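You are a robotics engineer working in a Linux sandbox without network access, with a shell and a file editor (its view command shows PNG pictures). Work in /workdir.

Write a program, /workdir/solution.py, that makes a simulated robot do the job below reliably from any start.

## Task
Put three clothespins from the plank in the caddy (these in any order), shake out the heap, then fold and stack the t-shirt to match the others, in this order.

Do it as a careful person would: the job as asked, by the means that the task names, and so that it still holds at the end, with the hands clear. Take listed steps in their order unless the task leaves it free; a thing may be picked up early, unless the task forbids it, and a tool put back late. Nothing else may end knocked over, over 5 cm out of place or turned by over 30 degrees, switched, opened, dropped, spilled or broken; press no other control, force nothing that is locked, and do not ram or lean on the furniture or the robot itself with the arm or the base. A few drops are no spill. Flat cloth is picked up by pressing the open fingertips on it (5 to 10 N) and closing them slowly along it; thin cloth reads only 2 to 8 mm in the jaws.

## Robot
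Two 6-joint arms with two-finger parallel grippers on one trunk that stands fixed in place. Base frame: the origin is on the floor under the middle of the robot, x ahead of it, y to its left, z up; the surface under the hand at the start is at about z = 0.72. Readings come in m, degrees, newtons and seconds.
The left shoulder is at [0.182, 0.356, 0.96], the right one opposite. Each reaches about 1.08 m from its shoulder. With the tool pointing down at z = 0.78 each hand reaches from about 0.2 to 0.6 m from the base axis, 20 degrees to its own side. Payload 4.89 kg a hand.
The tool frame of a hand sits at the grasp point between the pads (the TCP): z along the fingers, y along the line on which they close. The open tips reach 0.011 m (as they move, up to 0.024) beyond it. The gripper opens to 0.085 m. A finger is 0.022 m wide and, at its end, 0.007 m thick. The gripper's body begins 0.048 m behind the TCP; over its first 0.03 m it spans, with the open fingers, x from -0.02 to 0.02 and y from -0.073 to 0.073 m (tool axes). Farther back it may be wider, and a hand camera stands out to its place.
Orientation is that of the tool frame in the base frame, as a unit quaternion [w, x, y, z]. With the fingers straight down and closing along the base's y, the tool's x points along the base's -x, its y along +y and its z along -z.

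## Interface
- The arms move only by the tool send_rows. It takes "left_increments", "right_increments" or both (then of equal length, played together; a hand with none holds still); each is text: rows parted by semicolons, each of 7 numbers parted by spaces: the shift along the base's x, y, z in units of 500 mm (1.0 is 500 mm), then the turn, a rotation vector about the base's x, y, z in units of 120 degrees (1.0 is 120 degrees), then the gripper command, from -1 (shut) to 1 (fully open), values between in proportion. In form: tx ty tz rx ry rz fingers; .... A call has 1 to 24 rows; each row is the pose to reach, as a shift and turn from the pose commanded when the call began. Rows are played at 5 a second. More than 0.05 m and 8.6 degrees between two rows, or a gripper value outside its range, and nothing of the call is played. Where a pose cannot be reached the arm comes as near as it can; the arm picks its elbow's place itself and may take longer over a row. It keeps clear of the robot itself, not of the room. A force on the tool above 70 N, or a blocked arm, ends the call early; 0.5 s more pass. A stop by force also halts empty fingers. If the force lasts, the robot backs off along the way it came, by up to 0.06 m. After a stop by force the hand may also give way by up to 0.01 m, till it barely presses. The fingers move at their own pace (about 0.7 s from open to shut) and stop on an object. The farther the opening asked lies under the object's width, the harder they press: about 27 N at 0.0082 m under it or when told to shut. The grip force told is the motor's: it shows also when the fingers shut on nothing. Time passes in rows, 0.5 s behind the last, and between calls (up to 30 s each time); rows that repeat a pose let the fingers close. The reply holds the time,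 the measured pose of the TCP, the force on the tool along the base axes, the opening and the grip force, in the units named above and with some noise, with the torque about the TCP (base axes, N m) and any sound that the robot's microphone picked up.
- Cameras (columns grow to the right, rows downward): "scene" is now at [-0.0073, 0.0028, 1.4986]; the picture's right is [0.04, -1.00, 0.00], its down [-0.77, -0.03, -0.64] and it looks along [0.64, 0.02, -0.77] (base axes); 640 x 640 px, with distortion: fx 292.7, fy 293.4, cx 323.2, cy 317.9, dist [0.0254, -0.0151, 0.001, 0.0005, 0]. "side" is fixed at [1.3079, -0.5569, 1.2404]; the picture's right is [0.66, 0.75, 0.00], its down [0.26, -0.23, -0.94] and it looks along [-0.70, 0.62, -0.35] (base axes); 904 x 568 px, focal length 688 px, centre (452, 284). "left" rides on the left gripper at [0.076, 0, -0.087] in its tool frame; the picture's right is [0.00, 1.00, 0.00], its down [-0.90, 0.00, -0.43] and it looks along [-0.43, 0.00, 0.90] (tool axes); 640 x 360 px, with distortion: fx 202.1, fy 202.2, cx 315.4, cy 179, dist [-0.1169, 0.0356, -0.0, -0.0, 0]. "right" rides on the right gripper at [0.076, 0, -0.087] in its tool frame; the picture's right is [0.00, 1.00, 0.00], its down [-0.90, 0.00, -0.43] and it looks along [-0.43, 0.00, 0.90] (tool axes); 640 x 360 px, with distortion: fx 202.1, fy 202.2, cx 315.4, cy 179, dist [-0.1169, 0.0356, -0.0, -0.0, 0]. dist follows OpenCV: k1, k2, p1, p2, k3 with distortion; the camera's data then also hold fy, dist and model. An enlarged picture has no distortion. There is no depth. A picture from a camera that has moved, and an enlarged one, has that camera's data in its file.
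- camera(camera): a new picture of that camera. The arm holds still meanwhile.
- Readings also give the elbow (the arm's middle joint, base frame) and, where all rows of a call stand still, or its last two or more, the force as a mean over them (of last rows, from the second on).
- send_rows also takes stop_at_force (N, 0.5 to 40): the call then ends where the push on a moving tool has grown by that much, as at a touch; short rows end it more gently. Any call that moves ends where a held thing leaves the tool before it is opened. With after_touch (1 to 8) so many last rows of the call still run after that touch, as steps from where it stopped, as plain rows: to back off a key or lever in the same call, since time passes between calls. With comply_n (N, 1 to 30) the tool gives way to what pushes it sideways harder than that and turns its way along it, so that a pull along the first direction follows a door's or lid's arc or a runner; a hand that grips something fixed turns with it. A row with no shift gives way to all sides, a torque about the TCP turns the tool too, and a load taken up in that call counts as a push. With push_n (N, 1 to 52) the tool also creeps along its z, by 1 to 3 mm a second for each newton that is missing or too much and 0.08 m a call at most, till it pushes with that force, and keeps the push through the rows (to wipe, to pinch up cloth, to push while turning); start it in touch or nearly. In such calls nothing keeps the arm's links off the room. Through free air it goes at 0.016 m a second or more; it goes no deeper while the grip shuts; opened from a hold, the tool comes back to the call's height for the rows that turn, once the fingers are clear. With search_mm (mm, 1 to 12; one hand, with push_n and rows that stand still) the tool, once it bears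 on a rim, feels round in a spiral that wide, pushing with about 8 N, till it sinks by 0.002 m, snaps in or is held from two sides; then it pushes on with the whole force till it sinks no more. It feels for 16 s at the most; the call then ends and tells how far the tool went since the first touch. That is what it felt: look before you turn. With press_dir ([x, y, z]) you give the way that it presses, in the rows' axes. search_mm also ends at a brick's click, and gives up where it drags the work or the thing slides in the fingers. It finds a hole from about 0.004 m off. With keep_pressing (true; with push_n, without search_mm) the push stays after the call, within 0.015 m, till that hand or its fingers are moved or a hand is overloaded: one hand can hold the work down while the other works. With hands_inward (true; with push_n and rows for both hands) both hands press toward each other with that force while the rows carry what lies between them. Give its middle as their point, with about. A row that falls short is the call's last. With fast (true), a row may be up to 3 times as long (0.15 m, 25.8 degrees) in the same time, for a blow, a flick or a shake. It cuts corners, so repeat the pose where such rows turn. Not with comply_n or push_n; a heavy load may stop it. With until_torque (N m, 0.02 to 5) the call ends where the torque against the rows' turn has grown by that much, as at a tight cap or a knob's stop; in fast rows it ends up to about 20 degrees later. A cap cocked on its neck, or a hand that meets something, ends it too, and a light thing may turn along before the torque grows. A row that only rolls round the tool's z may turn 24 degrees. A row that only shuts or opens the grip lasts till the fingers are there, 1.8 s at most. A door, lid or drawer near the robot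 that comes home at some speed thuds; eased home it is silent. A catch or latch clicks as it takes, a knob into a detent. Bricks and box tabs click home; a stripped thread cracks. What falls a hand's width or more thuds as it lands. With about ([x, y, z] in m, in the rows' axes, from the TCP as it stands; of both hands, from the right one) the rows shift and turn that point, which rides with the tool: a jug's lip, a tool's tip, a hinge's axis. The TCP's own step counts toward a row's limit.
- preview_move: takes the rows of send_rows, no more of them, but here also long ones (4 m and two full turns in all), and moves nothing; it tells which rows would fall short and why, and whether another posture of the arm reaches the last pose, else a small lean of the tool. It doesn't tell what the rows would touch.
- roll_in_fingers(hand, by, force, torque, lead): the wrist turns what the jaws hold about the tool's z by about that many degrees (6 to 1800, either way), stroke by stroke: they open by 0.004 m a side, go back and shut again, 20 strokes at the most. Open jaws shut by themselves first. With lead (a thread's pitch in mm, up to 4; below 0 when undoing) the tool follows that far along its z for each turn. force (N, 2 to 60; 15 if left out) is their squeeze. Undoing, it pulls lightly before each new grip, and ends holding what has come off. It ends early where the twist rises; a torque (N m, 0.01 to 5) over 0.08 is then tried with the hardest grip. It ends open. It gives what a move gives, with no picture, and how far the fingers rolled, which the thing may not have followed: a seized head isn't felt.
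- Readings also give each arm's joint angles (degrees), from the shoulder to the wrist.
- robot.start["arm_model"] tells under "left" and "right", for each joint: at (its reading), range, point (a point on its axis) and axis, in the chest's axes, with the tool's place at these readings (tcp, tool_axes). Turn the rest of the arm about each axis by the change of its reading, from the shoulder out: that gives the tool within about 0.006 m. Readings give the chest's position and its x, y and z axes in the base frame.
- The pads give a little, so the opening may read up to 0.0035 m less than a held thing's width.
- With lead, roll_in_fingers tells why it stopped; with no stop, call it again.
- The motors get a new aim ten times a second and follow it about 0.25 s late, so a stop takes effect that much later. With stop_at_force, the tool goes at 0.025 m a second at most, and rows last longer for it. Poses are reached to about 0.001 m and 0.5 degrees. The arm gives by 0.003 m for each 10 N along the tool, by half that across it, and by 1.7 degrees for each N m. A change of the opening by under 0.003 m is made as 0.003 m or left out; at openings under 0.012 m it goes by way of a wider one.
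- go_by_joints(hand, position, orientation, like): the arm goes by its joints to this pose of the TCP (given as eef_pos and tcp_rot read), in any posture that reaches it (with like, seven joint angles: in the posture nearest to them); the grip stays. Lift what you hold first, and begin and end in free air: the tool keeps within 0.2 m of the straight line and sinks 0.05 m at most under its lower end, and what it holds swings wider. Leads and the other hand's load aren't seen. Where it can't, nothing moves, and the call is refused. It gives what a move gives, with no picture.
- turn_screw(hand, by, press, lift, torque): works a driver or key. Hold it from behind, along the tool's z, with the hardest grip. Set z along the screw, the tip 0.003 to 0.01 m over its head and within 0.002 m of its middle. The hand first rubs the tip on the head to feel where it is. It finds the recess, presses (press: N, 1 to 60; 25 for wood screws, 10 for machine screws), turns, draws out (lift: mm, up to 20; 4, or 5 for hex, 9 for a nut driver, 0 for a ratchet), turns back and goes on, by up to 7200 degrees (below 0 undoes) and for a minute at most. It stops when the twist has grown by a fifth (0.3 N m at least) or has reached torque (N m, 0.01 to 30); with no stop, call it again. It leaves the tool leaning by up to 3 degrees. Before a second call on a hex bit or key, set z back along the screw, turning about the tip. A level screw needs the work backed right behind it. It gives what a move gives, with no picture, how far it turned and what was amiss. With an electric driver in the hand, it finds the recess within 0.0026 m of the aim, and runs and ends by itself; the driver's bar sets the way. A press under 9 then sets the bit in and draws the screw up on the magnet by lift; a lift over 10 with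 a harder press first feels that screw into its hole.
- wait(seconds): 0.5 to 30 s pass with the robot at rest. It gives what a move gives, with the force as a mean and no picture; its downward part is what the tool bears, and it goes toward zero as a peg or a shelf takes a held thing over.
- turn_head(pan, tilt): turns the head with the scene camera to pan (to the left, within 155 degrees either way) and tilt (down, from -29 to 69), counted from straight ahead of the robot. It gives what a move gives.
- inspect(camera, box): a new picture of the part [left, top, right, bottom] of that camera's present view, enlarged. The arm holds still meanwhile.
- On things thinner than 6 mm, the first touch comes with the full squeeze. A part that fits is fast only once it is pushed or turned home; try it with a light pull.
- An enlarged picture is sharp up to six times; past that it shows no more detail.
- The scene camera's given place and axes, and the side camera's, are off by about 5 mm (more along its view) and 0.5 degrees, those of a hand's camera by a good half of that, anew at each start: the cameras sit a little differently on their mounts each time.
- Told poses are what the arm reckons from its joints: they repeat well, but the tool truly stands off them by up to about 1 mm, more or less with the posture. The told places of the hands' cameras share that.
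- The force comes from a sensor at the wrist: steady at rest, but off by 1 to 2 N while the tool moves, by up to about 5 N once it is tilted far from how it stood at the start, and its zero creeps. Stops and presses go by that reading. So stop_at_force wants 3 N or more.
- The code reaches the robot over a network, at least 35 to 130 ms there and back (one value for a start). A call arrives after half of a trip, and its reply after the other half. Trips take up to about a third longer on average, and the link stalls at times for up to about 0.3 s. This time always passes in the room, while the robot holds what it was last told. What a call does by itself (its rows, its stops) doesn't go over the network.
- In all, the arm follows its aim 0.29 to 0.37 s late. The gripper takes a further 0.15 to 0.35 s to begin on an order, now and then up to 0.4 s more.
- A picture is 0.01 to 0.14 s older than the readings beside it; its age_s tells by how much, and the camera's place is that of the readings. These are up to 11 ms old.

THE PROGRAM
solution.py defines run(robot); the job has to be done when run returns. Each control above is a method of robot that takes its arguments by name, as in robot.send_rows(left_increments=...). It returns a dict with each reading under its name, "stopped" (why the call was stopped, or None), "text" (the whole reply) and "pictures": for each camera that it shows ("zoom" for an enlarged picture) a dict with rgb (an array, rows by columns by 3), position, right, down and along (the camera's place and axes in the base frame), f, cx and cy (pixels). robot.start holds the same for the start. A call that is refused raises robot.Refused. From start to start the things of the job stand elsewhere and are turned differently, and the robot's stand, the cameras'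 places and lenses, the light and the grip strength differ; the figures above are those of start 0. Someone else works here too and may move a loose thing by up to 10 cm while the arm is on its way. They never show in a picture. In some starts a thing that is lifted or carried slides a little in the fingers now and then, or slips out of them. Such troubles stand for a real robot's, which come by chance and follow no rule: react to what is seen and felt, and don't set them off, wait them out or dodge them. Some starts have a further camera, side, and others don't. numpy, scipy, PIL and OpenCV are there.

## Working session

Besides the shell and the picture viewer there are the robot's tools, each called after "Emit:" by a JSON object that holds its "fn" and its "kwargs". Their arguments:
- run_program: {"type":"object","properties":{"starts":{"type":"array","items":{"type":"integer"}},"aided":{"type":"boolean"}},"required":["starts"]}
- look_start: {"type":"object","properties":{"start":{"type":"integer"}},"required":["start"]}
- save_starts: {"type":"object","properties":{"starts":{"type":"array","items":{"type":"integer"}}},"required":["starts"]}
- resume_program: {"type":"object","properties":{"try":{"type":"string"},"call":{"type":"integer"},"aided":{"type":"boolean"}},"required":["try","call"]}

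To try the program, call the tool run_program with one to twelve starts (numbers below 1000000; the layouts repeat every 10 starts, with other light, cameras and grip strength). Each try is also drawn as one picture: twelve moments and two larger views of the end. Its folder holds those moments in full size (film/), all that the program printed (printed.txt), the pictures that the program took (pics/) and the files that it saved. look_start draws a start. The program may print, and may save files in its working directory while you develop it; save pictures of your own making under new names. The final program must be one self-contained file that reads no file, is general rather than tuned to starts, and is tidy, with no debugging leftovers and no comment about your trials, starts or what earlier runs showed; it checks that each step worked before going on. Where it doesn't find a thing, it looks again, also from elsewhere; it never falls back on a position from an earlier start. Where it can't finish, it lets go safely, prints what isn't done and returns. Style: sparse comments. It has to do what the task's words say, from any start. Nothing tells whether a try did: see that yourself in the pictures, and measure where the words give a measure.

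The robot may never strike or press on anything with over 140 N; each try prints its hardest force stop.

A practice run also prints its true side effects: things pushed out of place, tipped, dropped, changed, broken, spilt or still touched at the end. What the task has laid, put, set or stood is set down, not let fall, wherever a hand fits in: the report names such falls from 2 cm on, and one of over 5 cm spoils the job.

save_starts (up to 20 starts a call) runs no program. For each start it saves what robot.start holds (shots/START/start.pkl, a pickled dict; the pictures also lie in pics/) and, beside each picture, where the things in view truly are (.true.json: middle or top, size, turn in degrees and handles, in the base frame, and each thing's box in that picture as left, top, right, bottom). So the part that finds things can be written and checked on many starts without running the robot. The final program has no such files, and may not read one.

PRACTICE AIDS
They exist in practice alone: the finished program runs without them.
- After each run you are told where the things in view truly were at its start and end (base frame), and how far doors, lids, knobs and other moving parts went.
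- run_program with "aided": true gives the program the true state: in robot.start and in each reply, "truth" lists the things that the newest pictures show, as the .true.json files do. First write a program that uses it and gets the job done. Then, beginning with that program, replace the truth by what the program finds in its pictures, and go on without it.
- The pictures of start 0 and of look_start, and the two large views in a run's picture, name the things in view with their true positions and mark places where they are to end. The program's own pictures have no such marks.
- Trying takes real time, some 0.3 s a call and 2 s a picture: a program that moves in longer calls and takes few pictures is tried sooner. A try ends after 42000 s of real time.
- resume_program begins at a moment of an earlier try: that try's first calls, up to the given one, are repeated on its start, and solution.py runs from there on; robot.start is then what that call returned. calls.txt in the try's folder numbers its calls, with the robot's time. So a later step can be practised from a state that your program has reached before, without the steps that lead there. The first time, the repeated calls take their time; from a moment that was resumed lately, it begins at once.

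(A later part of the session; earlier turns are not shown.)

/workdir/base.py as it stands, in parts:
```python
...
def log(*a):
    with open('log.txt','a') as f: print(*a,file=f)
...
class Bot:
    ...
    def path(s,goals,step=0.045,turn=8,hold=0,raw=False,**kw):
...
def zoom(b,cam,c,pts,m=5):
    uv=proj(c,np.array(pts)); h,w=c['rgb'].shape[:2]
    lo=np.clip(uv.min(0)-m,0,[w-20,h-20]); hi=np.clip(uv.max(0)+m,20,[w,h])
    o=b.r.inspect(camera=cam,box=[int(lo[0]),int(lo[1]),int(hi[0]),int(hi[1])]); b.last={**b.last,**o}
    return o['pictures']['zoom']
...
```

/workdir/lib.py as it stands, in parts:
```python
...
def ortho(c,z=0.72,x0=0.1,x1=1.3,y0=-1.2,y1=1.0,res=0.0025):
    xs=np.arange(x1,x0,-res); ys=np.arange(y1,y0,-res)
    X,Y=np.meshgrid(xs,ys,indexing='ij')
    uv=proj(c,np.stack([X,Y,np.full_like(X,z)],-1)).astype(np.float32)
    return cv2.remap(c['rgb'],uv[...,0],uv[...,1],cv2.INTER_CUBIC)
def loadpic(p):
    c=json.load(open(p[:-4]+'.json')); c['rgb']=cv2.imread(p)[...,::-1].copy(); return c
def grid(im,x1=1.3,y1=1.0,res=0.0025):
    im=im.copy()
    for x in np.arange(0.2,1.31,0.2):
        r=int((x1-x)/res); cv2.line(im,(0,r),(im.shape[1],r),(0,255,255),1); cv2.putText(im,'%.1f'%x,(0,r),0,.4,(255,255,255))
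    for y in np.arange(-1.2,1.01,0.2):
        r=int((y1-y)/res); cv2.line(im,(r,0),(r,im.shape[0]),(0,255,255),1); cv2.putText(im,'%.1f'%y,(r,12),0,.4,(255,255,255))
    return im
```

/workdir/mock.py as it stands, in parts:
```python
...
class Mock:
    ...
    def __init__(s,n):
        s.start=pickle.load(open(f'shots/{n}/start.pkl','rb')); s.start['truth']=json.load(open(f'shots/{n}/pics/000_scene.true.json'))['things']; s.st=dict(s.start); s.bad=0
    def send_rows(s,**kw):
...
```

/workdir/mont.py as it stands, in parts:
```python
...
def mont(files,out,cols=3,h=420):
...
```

View /workdir/v/m.jpg

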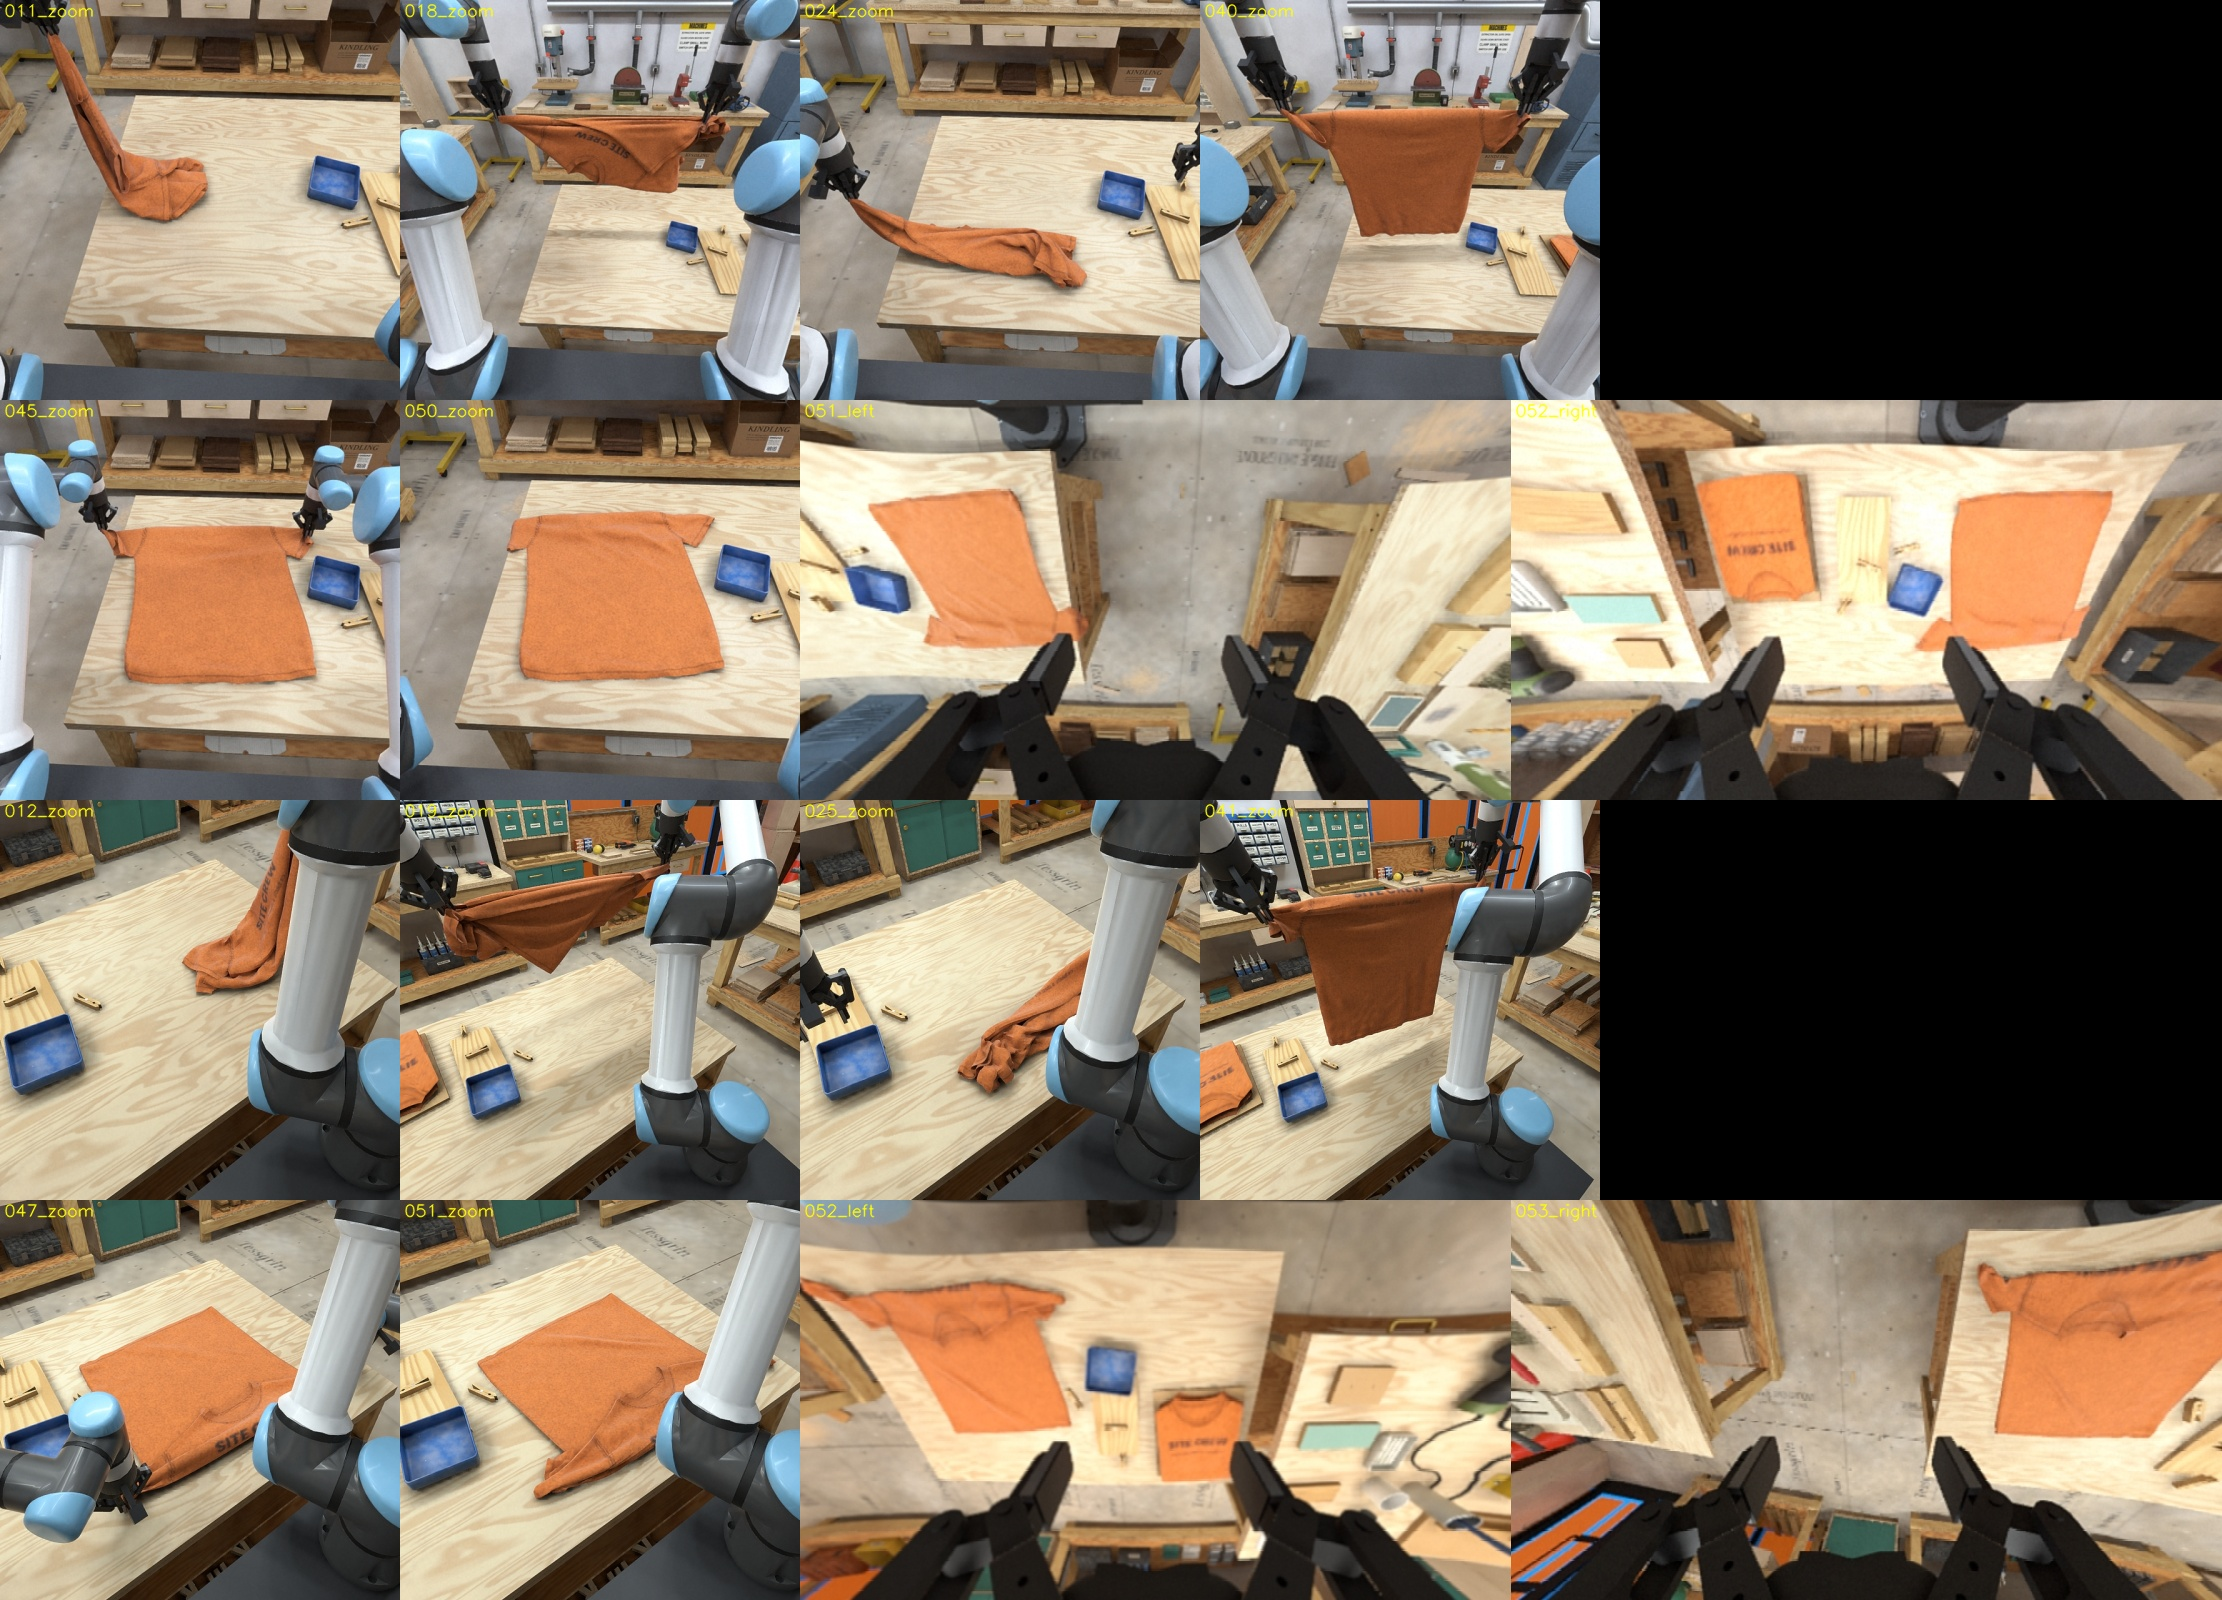

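```bash
cd /workdir; cat > /tmp/a.py <<'E'
import sys; sys.path.insert(0,'/workdir')
from lib import *; from mont import mont
ims=[]
for n in range(10):
    c=loadpic(f'shots/{n}/pics/000_scene.png'); im=grid(ortho(c))[...,::-1].copy(); cv2.putText(im,str(n),(40,60),0,1.5,(0,0,255),3); ims.append(im)
    T=json.load(open(f'shots/{n}/pics/000_scene.true.json'))['things']
    T2=json.load(open(f'shots/{n+10}/pics/000_scene.true.json'))['things']
    for TT in (T,T2): print(n,[(t['name'][:5],t.get('centre',t.get('top')),t.get('yaw'),t.get('tilt')) for t in TT])
mont(ims,'v/m.jpg',3,360)
E
python3 /tmp/a.py
```

```text
0 [('cloth', [0.734, 0.301, 0.728], -76.0, 0), ('peg t', [0.521, 0.262, 0.724], -140.0, None), ('cloth', [0.834, 0.469, 0.742], -104.0, 0), ('cloth', [0.934, 0.444, 0.742], 33.0, 0), ('orang', [0.668, -0.204, 0.764], None, None)]
0 [('cloth', [0.734, 0.301, 0.728], -76.0, 0), ('peg t', [0.521, 0.262, 0.724], -140.0, None), ('cloth', [0.834, 0.469, 0.742], -104.0, 0), ('cloth', [0.934, 0.444, 0.742], 33.0, 0), ('orang', [0.668, -0.204, 0.764], None, None)]
1 [('cloth', [0.789, 0.293, 0.742], 89.0, 0), ('peg t', [0.489, 0.235, 0.724], 23.0, None), ('cloth', [0.968, 0.325, 0.728], -77.0, 0), ('cloth', [0.875, 0.389, 0.729], 176.0, 90), ('orang', [0.589, -0.317, 0.764], None, None), ('plank', [0.759, 0.293, 0.727], 89.0, 0), ('folde', [0.838, 0.592, 0.763], 90.0, 0), ('folde', [0.821, 0.601, 0.743], 87.0, 0), ('caddy', [0.489, 0.235, 0.742], 23.0, 0), ('shirt', [0.83, 0.596, 0.727], 88.0, 0)]
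1 [('cloth', [0.789, 0.293, 0.742], 89.0, 0), ('peg t', [0.489, 0.235, 0.724], 23.0, None), ('cloth', [0.968, 0.325, 0.728], -77.0, 0), ('cloth', [0.875, 0.389, 0.729], 176.0, 90), ('orang', [0.589, -0.317, 0.764], None, None), ('caddy', [0.489, 0.235, 0.742], 23.0, 0), ('plank', [0.759, 0.293, 0.727], 89.0, 0), ('folde', [0.838, 0.592, 0.763], 90.0, 0), ('folde', [0.821, 0.601, 0.743], 87.0, 0)]
2 [('cloth', [0.796, -0.028, 0.742], 90.0, 0), ('peg t', [0.593, -0.027, 0.736], 172.0, None), ('cloth', [0.953, -0.016, 0.736], -4.0, 12), ('cloth', [0.693, -0.163, 0.728], -152.0, 0), ('orang', [0.626, -0.714, 0.764], None, None), ('caddy', [0.59, -0.027, 0.754], 172.0, 9), ('plank', [0.766, -0.028, 0.727], 90.0, 0), ('folde', [0.851, 0.253, 0.763], 94.0, 0), ('folde', [0.834, 0.255, 0.743], 91.0, 0), ('shirt', [0.842, 0.256, 0.727], 93.0, 0)]
2 [('cloth', [0.796, -0.029, 0.742], 90.0, 0), ('peg t', [0.593, -0.028, 0.736], 171.0, None), ('cloth', [0.953, -0.016, 0.736], -4.0, 12), ('cloth', [0.693, -0.163, 0.728], -152.0, 0), ('orang', [0.626, -0.714, 0.764], None, None), ('routi', [0.57, 0.61, 0.909], -90.0, 0), ('paint', [0.72, 0.61, 0.909], -90.0, 0)]
3 [('cloth', [0.579, -0.501, 0.742], 66.0, 0), ('peg t', [0.655, -0.36, 0.724], -108.0, None), ('cloth', [0.528, -0.391, 0.728], 105.0, 0), ('cloth', [0.716, -0.582, 0.739], -31.0, 17), ('orang', [0.785, 0.112, 0.764], None, None), ('plank', [0.545, -0.52, 0.727], -90.0, 0), ('caddy', [0.655, -0.36, 0.742], -108.0, 0), ('folde', [0.508, -0.81, 0.763], -87.0, 0), ('folde', [0.525, -0.814, 0.743], -89.0, 0)]
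3 [('cloth', [0.579, -0.501, 0.742], 66.0, 0), ('peg t', [0.655, -0.36, 0.724], -108.0, None), ('cloth', [0.528, -0.391, 0.728], 105.0, 0), ('cloth', [0.716, -0.582, 0.739], -31.0, 17), ('orang', [0.785, 0.112, 0.764], None, None), ('plank', [0.545, -0.52, 0.727], -90.0, 0), ('caddy', [0.655, -0.36, 0.742], -108.0, 0)]
4 [('cloth', [0.657, 0.379, 0.728], 98.0, 0), ('peg t', [0.762, 0.198, 0.734], 64.0, None), ('cloth', [1.083, 0.337, 0.728], 11.0, 0), ('cloth', [0.89, 0.293, 0.742], 86.0, 0), ('orang', [0.687, -0.353, 0.764], None, None), ('caddy', [0.762, 0.195, 0.753], 64.0, 7), ('plank', [0.86, 0.295, 0.727], 86.0, 0)]
4 [('cloth', [0.657, 0.379, 0.728], 98.0, 0), ('peg t', [0.762, 0.198, 0.734], 64.0, None), ('cloth', [1.083, 0.337, 0.728], 11.0, 0), ('cloth', [0.89, 0.293, 0.742], 86.0, 0), ('orang', [0.687, -0.353, 0.764], None, None), ('caddy', [0.762, 0.195, 0.753], 64.0, 7), ('plank', [0.86, 0.295, 0.727], 86.0, 0), ('folde', [0.925, 0.583, 0.763], 91.0, 0), ('folde', [0.907, 0.59, 0.743], 89.0, 0), ('shirt', [0.916, 0.587, 0.727], 90.0, 0)]
5 [('cloth', [1.087, 0.194, 0.728], 176.0, 0), ('peg t', [0.701, 0.302, 0.737], 126.0, None), ('cloth', [0.873, 0.238, 0.728], -36.0, 0), ('cloth', [0.88, 0.38, 0.742], 89.0, 0), ('orang', [0.586, -0.268, 0.764], None, None)]
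5 [('cloth', [1.087, 0.194, 0.728], 175.0, 0), ('peg t', [0.701, 0.302, 0.737], 126.0, None), ('cloth', [0.873, 0.238, 0.728], -36.0, 0), ('cloth', [0.88, 0.38, 0.742], 89.0, 0), ('orang', [0.586, -0.268, 0.764], None, None), ('caddy', [0.701, 0.299, 0.755], 126.0, 8)]
6 [('cloth', [0.311, -0.368, 0.728], 148.0, 0), ('cloth', [0.326, -0.452, 0.728], 164.0, 0), ('cloth', [0.551, -0.615, 0.742], -89.0, 0), ('orang', [0.784, 0.017, 0.764], None, None), ('plank', [0.581, -0.614, 0.727], -89.0, 0), ('folde', [0.474, -0.88, 0.763], -89.0, 0)]
6 [('cloth', [0.311, -0.368, 0.728], 148.0, 0), ('peg t', [0.835, -0.808, 0.724], 100.0, None), ('cloth', [0.326, -0.452, 0.728], 164.0, 0), ('cloth', [0.551, -0.615, 0.742], -89.0, 0), ('orang', [0.784, 0.017, 0.764], None, None)]
7 [('cloth', [0.631, 0.135, 0.728], 63.0, 0), ('peg t', [0.48, 0.06, 0.724], -13.0, None), ('cloth', [1.026, 0.162, 0.728], 108.0, 0), ('cloth', [0.831, 0.126, 0.742], 75.0, 0), ('orang', [0.627, -0.486, 0.764], None, None), ('caddy', [0.48, 0.06, 0.742], -13.0, 0)]
7 [('cloth', [0.631, 0.135, 0.728], 63.0, 0), ('peg t', [0.48, 0.06, 0.724], -13.0, None), ('cloth', [1.026, 0.162, 0.728], 109.0, 0), ('cloth', [0.831, 0.126, 0.742], 75.0, 0), ('orang', [0.627, -0.485, 0.764], None, None), ('routi', [0.57, 0.81, 0.909], -90.0, 0), ('paint', [0.72, 0.81, 0.909], -90.0, 0)]
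8 [('cloth', [1.018, 0.379, 0.729], -94.0, 90), ('peg t', [0.458, 0.45, 0.724], -15.0, None), ('cloth', [0.862, 0.458, 0.742], 105.0, 0), ('cloth', [0.888, 0.24, 0.728], -157.0, 0), ('orang', [0.693, -0.237, 0.764], None, None), ('caddy', [0.458, 0.45, 0.742], -15.0, 0), ('plank', [0.834, 0.417, 0.727], 84.0, 0)]
8 [('cloth', [1.018, 0.379, 0.729], -94.0, 90), ('peg t', [0.458, 0.45, 0.724], -15.0, None), ('cloth', [0.862, 0.458, 0.742], 105.0, 0), ('cloth', [0.888, 0.24, 0.728], -157.0, 0), ('orang', [0.693, -0.237, 0.764], None, None), ('caddy', [0.458, 0.45, 0.742], -15.0, 0), ('plank', [0.834, 0.417, 0.727], 84.0, 0)]
9 [('cloth', [0.997, 0.338, 0.728], -7.0, 0), ('peg t', [0.617, 0.221, 0.734], -69.0, None), ('cloth', [0.846, 0.253, 0.742], -74.0, 0), ('cloth', [0.794, 0.314, 0.742], 83.0, 0), ('orang', [0.596, -0.39, 0.764], None, None), ('caddy', [0.617, 0.219, 0.752], -69.0, 6), ('plank', [0.764, 0.318, 0.727], 83.0, 0), ('folde', [0.812, 0.601, 0.763], 98.0, 0), ('folde', [0.796, 0.598, 0.743], 96.0, 0), ('shirt', [0.804, 0.604, 0.727], 97.0, 0)]
9 [('cloth', [0.997, 0.338, 0.728], -7.0, 0), ('peg t', [0.617, 0.221, 0.734], -69.0, None), ('cloth', [0.846, 0.253, 0.742], -74.0, 0), ('cloth', [0.794, 0.314, 0.742], 83.0, 0), ('orang', [0.596, -0.39, 0.764], None, None), ('caddy', [0.617, 0.219, 0.752], -69.0, 6)]
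```

View /workdir/v/m.jpg

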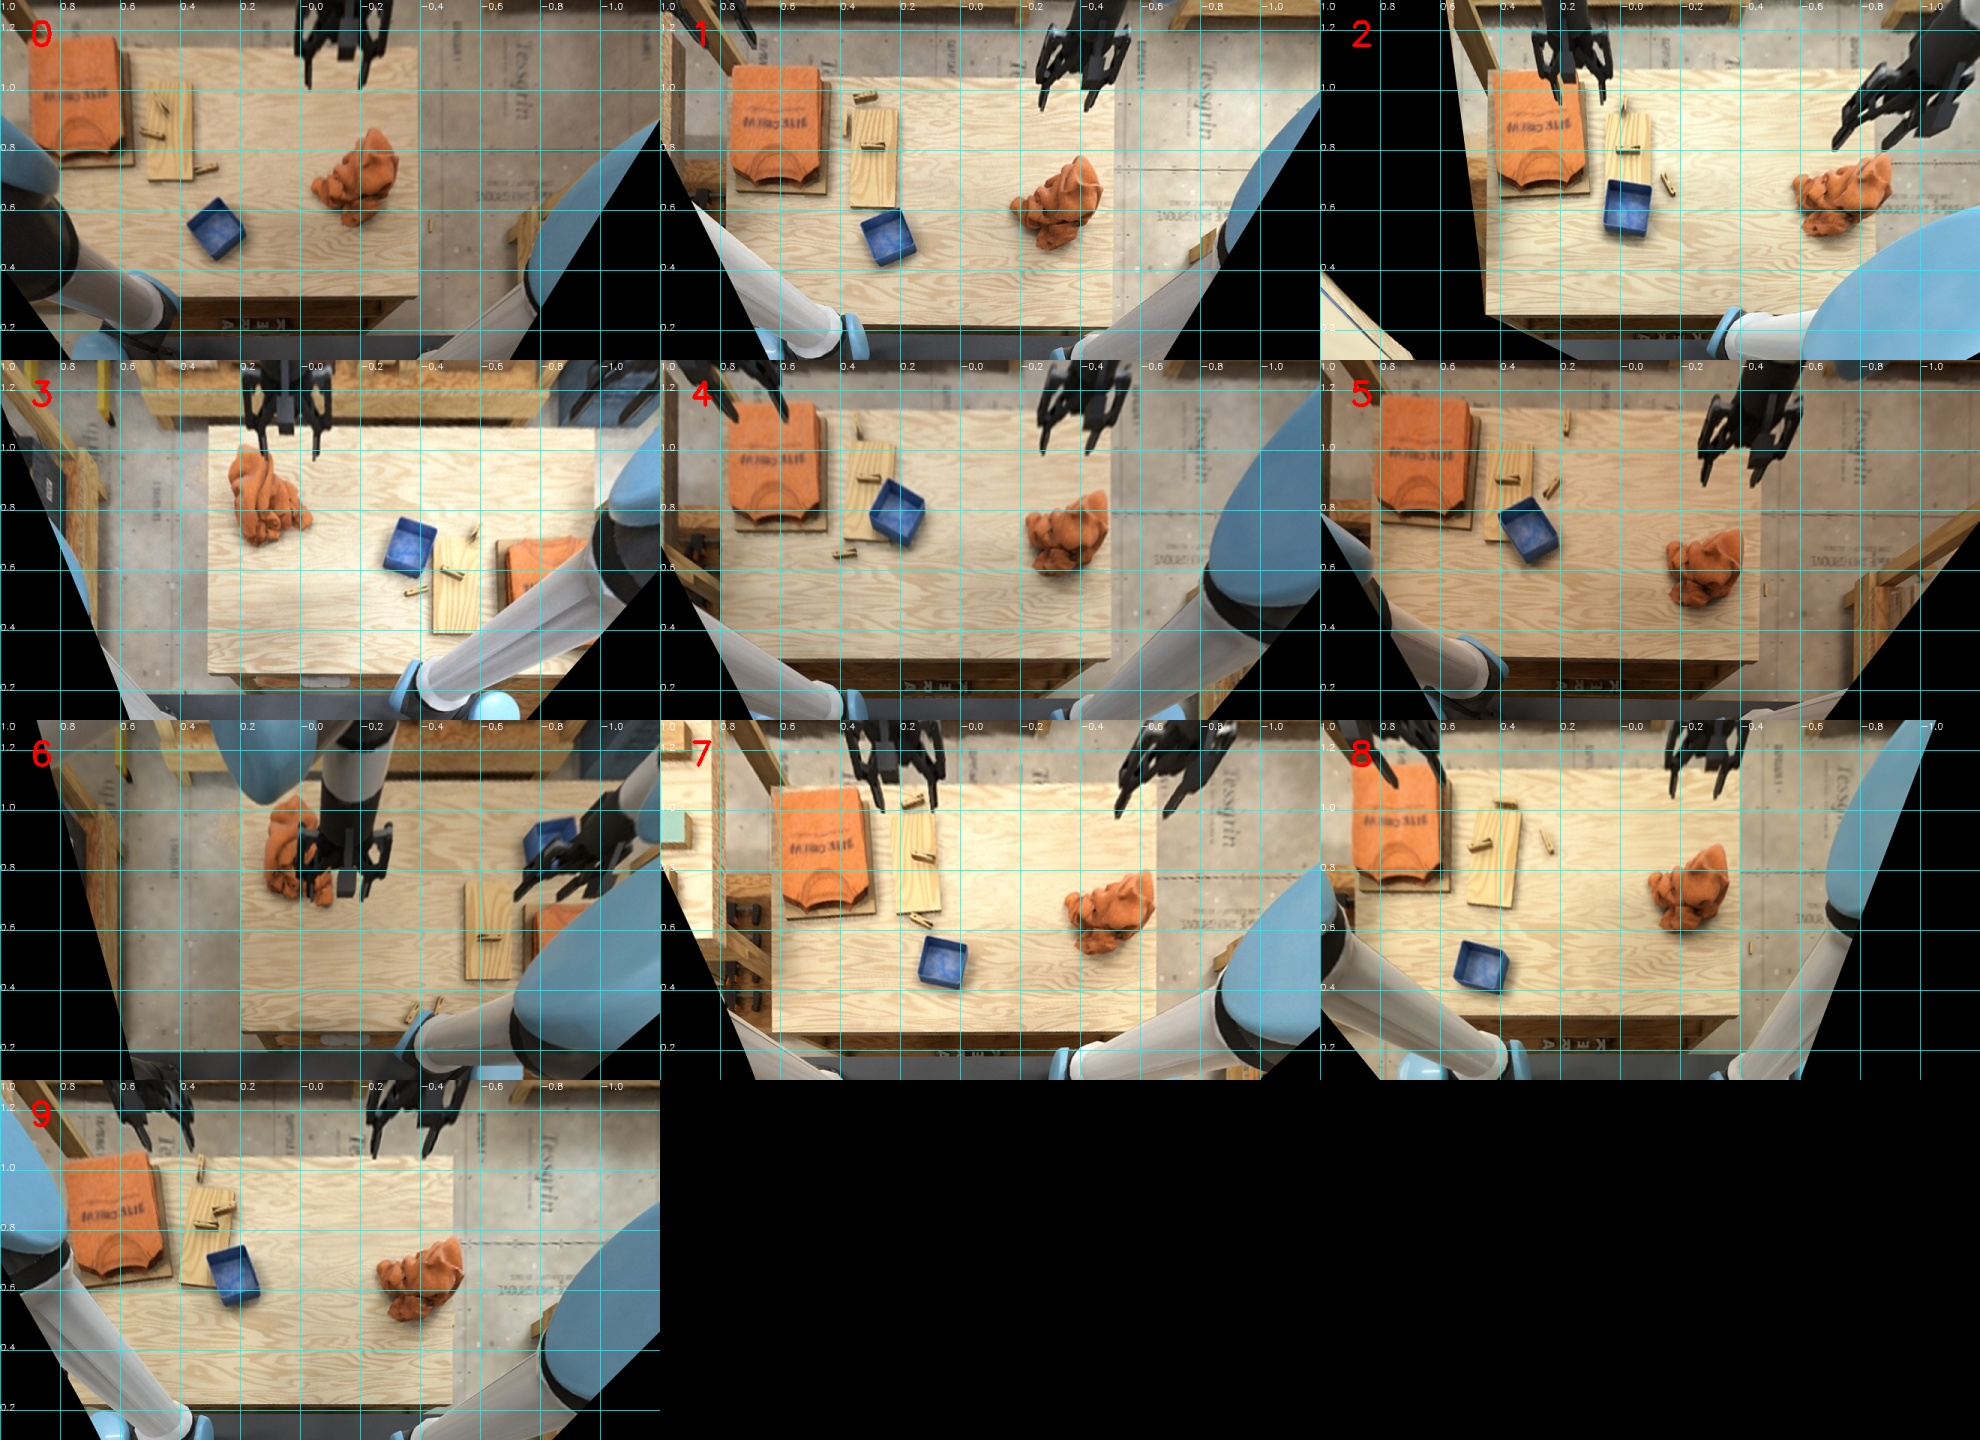

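```bash
cd /workdir; python3 -c "
import json
for t in json.load(open('shots/1/pics/000_scene.true.json'))['things']: print(t)
"; cat runs/005_start3/printed.txt; ls runs/005_start3; cat runs/005_start3/calls.txt | cut -c1-200 | head -20; cat runs/005_start3/pics/051_left.json
```

```text
{'name': 'clothespin', 'centre': [0.789, 0.293, 0.742], 'size': [0.08, 0.018, 0.016], 'yaw': 89.0, 'tilt': 0, 'foot_top_z': [0.734, 0.75], 'box': [207, 253, 233, 261]}
{'name': 'peg tub', 'top': [0.489, 0.235, 0.724], 'size': [0.124, 0.134], 'yaw': 23.0}
{'name': 'clothespin', 'centre': [0.968, 0.325, 0.728], 'size': [0.08, 0.018, 0.016], 'yaw': -77.0, 'tilt': 0, 'foot_top_z': [0.72, 0.736], 'box': [207, 219, 231, 230]}
{'name': 'clothespin', 'centre': [0.875, 0.389, 0.729], 'size': [0.08, 0.018, 0.016], 'yaw': 176.0, 'tilt': 90, 'foot_top_z': [0.72, 0.738], 'box': [190, 233, 202, 252]}
{'name': 'orange t-shirt', 'centre': [0.589, -0.317, 0.764], 'corners': [[0.551, -0.408, 0.782], [0.696, -0.359, 0.723], [0.607, -0.157, 0.727], [0.478, -0.246, 0.722]], 'top_z': 0.864, 'own_corners': [[0.677, -0.282, 0.724], [0.585, -0.339, 0.722], [0.628, -0.171, 0.732], [0.673, -0.354, 0.721]], 'lies_open': 0.12, 'neck': [0.474, -0.32, 0.724], 'box': [367, 255, 464, 339]}
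{'name': 'plank', 'centre': [0.759, 0.293, 0.727], 'size': [0.15, 0.32, 0.014], 'yaw': 89.0, 'tilt': 0, 'foot_top_z': [0.72, 0.734], 'box': [185, 232, 249, 308]}
{'name': 'folded orange t-shirt', 'centre': [0.838, 0.592, 0.763], 'size': [0.286, 0.372, 0.02], 'yaw': 90.0, 'tilt': 0, 'foot_top_z': [0.754, 0.773], 'box': [64, 208, 180, 289]}
{'name': 'folded orange t-shirt', 'centre': [0.821, 0.601, 0.743], 'size': [0.286, 0.372, 0.02], 'yaw': 87.0, 'tilt': 0, 'foot_top_z': [0.73, 0.756], 'box': [64, 216, 182, 295]}
{'name': 'caddy', 'centre': [0.489, 0.235, 0.742], 'size': [0.13, 0.14, 0.045], 'yaw': 23.0, 'tilt': 0, 'foot_top_z': [0.72, 0.765], 'box': [193, 305, 259, 366]}
{'name': 'shirt board', 'centre': [0.83, 0.596, 0.727], 'size': [0.3, 0.37, 0.014], 'yaw': 88.0, 'tilt': 0, 'foot_top_z': [0.72, 0.734], 'box': [57, 216, 189, 300]}
73.9
calls.txt
film
film.png
log.txt
pics
printed.txt
solution.py
1 1.3 s turn_head
2 2.6 s send_rows
3 4.7 s send_rows
4 13.6 s send_rows
5 16.2 s send_rows
6 18.2 s send_rows
7 20.5 s send_rows
8 20.6 s camera
9 20.8 s inspect
10 23.2 s send_rows
11 28.1 s send_rows
12 30.7 s send_rows
13 32.6 s send_rows
14 32.7 s camera
15 32.9 s inspect
16 36.0 s send_rows
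17 38.0 s send_rows
18 39.9 s send_rows
19 40.0 s camera
20 40.1 s inspect
{"position": [0.3748, 0.5748, 1.3855], "right": [-0.0002, 1.0, 0.0018], "down": [0.9035, -0.0006, 0.4285], "along": [0.4285, 0.0017, -0.9035], "f": 202.1, "cx": 315.4, "cy": 179.0, "fy": 202.2, "dist": [-0.1169, 0.0356, -0.0, -0.0, 0], "model": "radial", "age_s": 0.101}
```

```bash
cd /workdir; cat > /tmp/a.py <<'E'
import sys; sys.path.insert(0,'/workdir')
from lib import *; from mont import mont
ims=[]
for n,f in ((3,'051_zoom'),(3,'050_zoom'),(3,'045_zoom'),(6,None),(2,'052_left'),(2,'053_right'),(3,'052_right'),(3,'051_left')):
    import glob,os
    p=f'runs/005_start{n}/pics/{f}.png' if f else sorted(glob.glob(f'runs/005_start{n}/pics/*zoom.png'))[-1]
    if not os.path.exists(p): continue
    c=loadpic(p); y1=0.5 if n!=2 else 0.0
    im=grid(ortho(c,x0=0.2,x1=1.15,y0=y1-1,y1=y1,res=0.002),x1=1.15,y1=y1,res=0.002)[...,::-1].copy(); ims.append(im)
mont(ims,'v/m.jpg',4,475)
E
python3 /tmp/a.py
```

```text
(no output)
```

View /workdir/v/m.jpg

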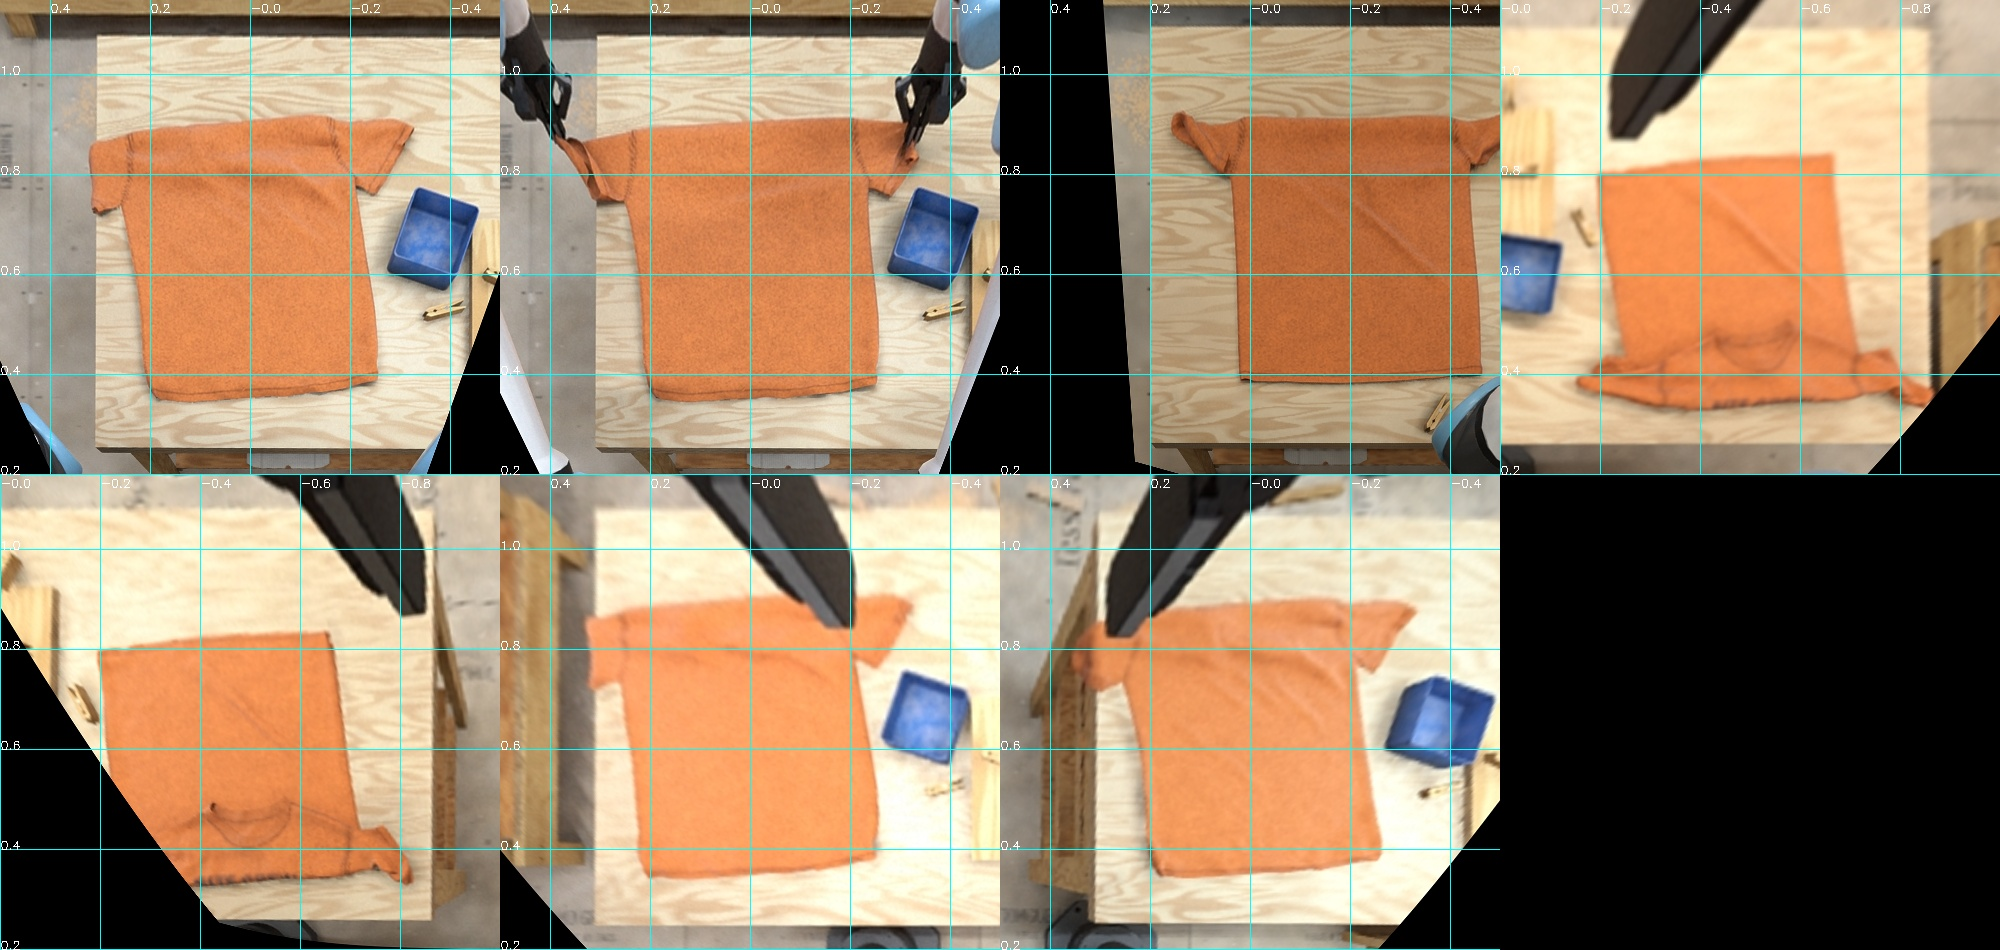

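```bash
cd /workdir; cat > /tmp/a.py <<'E'
import sys,glob; sys.path.insert(0,'/workdir')
from lib import *; from mont import mont
ims=[]
fs=[f'runs/005_start3/pics/052_right.png','runs/005_start2/pics/052_left.png','runs/005_start3/pics/018_zoom.png','runs/005_start2/pics/041_zoom.png','runs/005_start2/pics/012_zoom.png','runs/005_start2/pics/025_zoom.png']+sorted(glob.glob('runs/005_start[0157]/pics/*_left.png'))[1::2]+['shots/0/pics/000_right.png','shots/15/pics/000_right.png']
for f in fs:
    im=cv2.imread(f).astype(np.float32); s=cv2.GaussianBlur(im,(0,0),1)+4
    red=np.log(s[...,2]/s[...,1])
    v=np.clip(red/0.9*255,0,255).astype(np.uint8)
    ims+= [cv2.resize(im.astype(np.uint8),(480,270 if im.shape[0]<400 else 480))[:270],cv2.resize(cv2.applyColorMap(v,cv2.COLORMAP_TURBO),(480,270 if im.shape[0]<400 else 480))[:270]]
mont(ims,'v/m.jpg',4,270)
E
python3 /tmp/a.py
```

```text
(no output)
```

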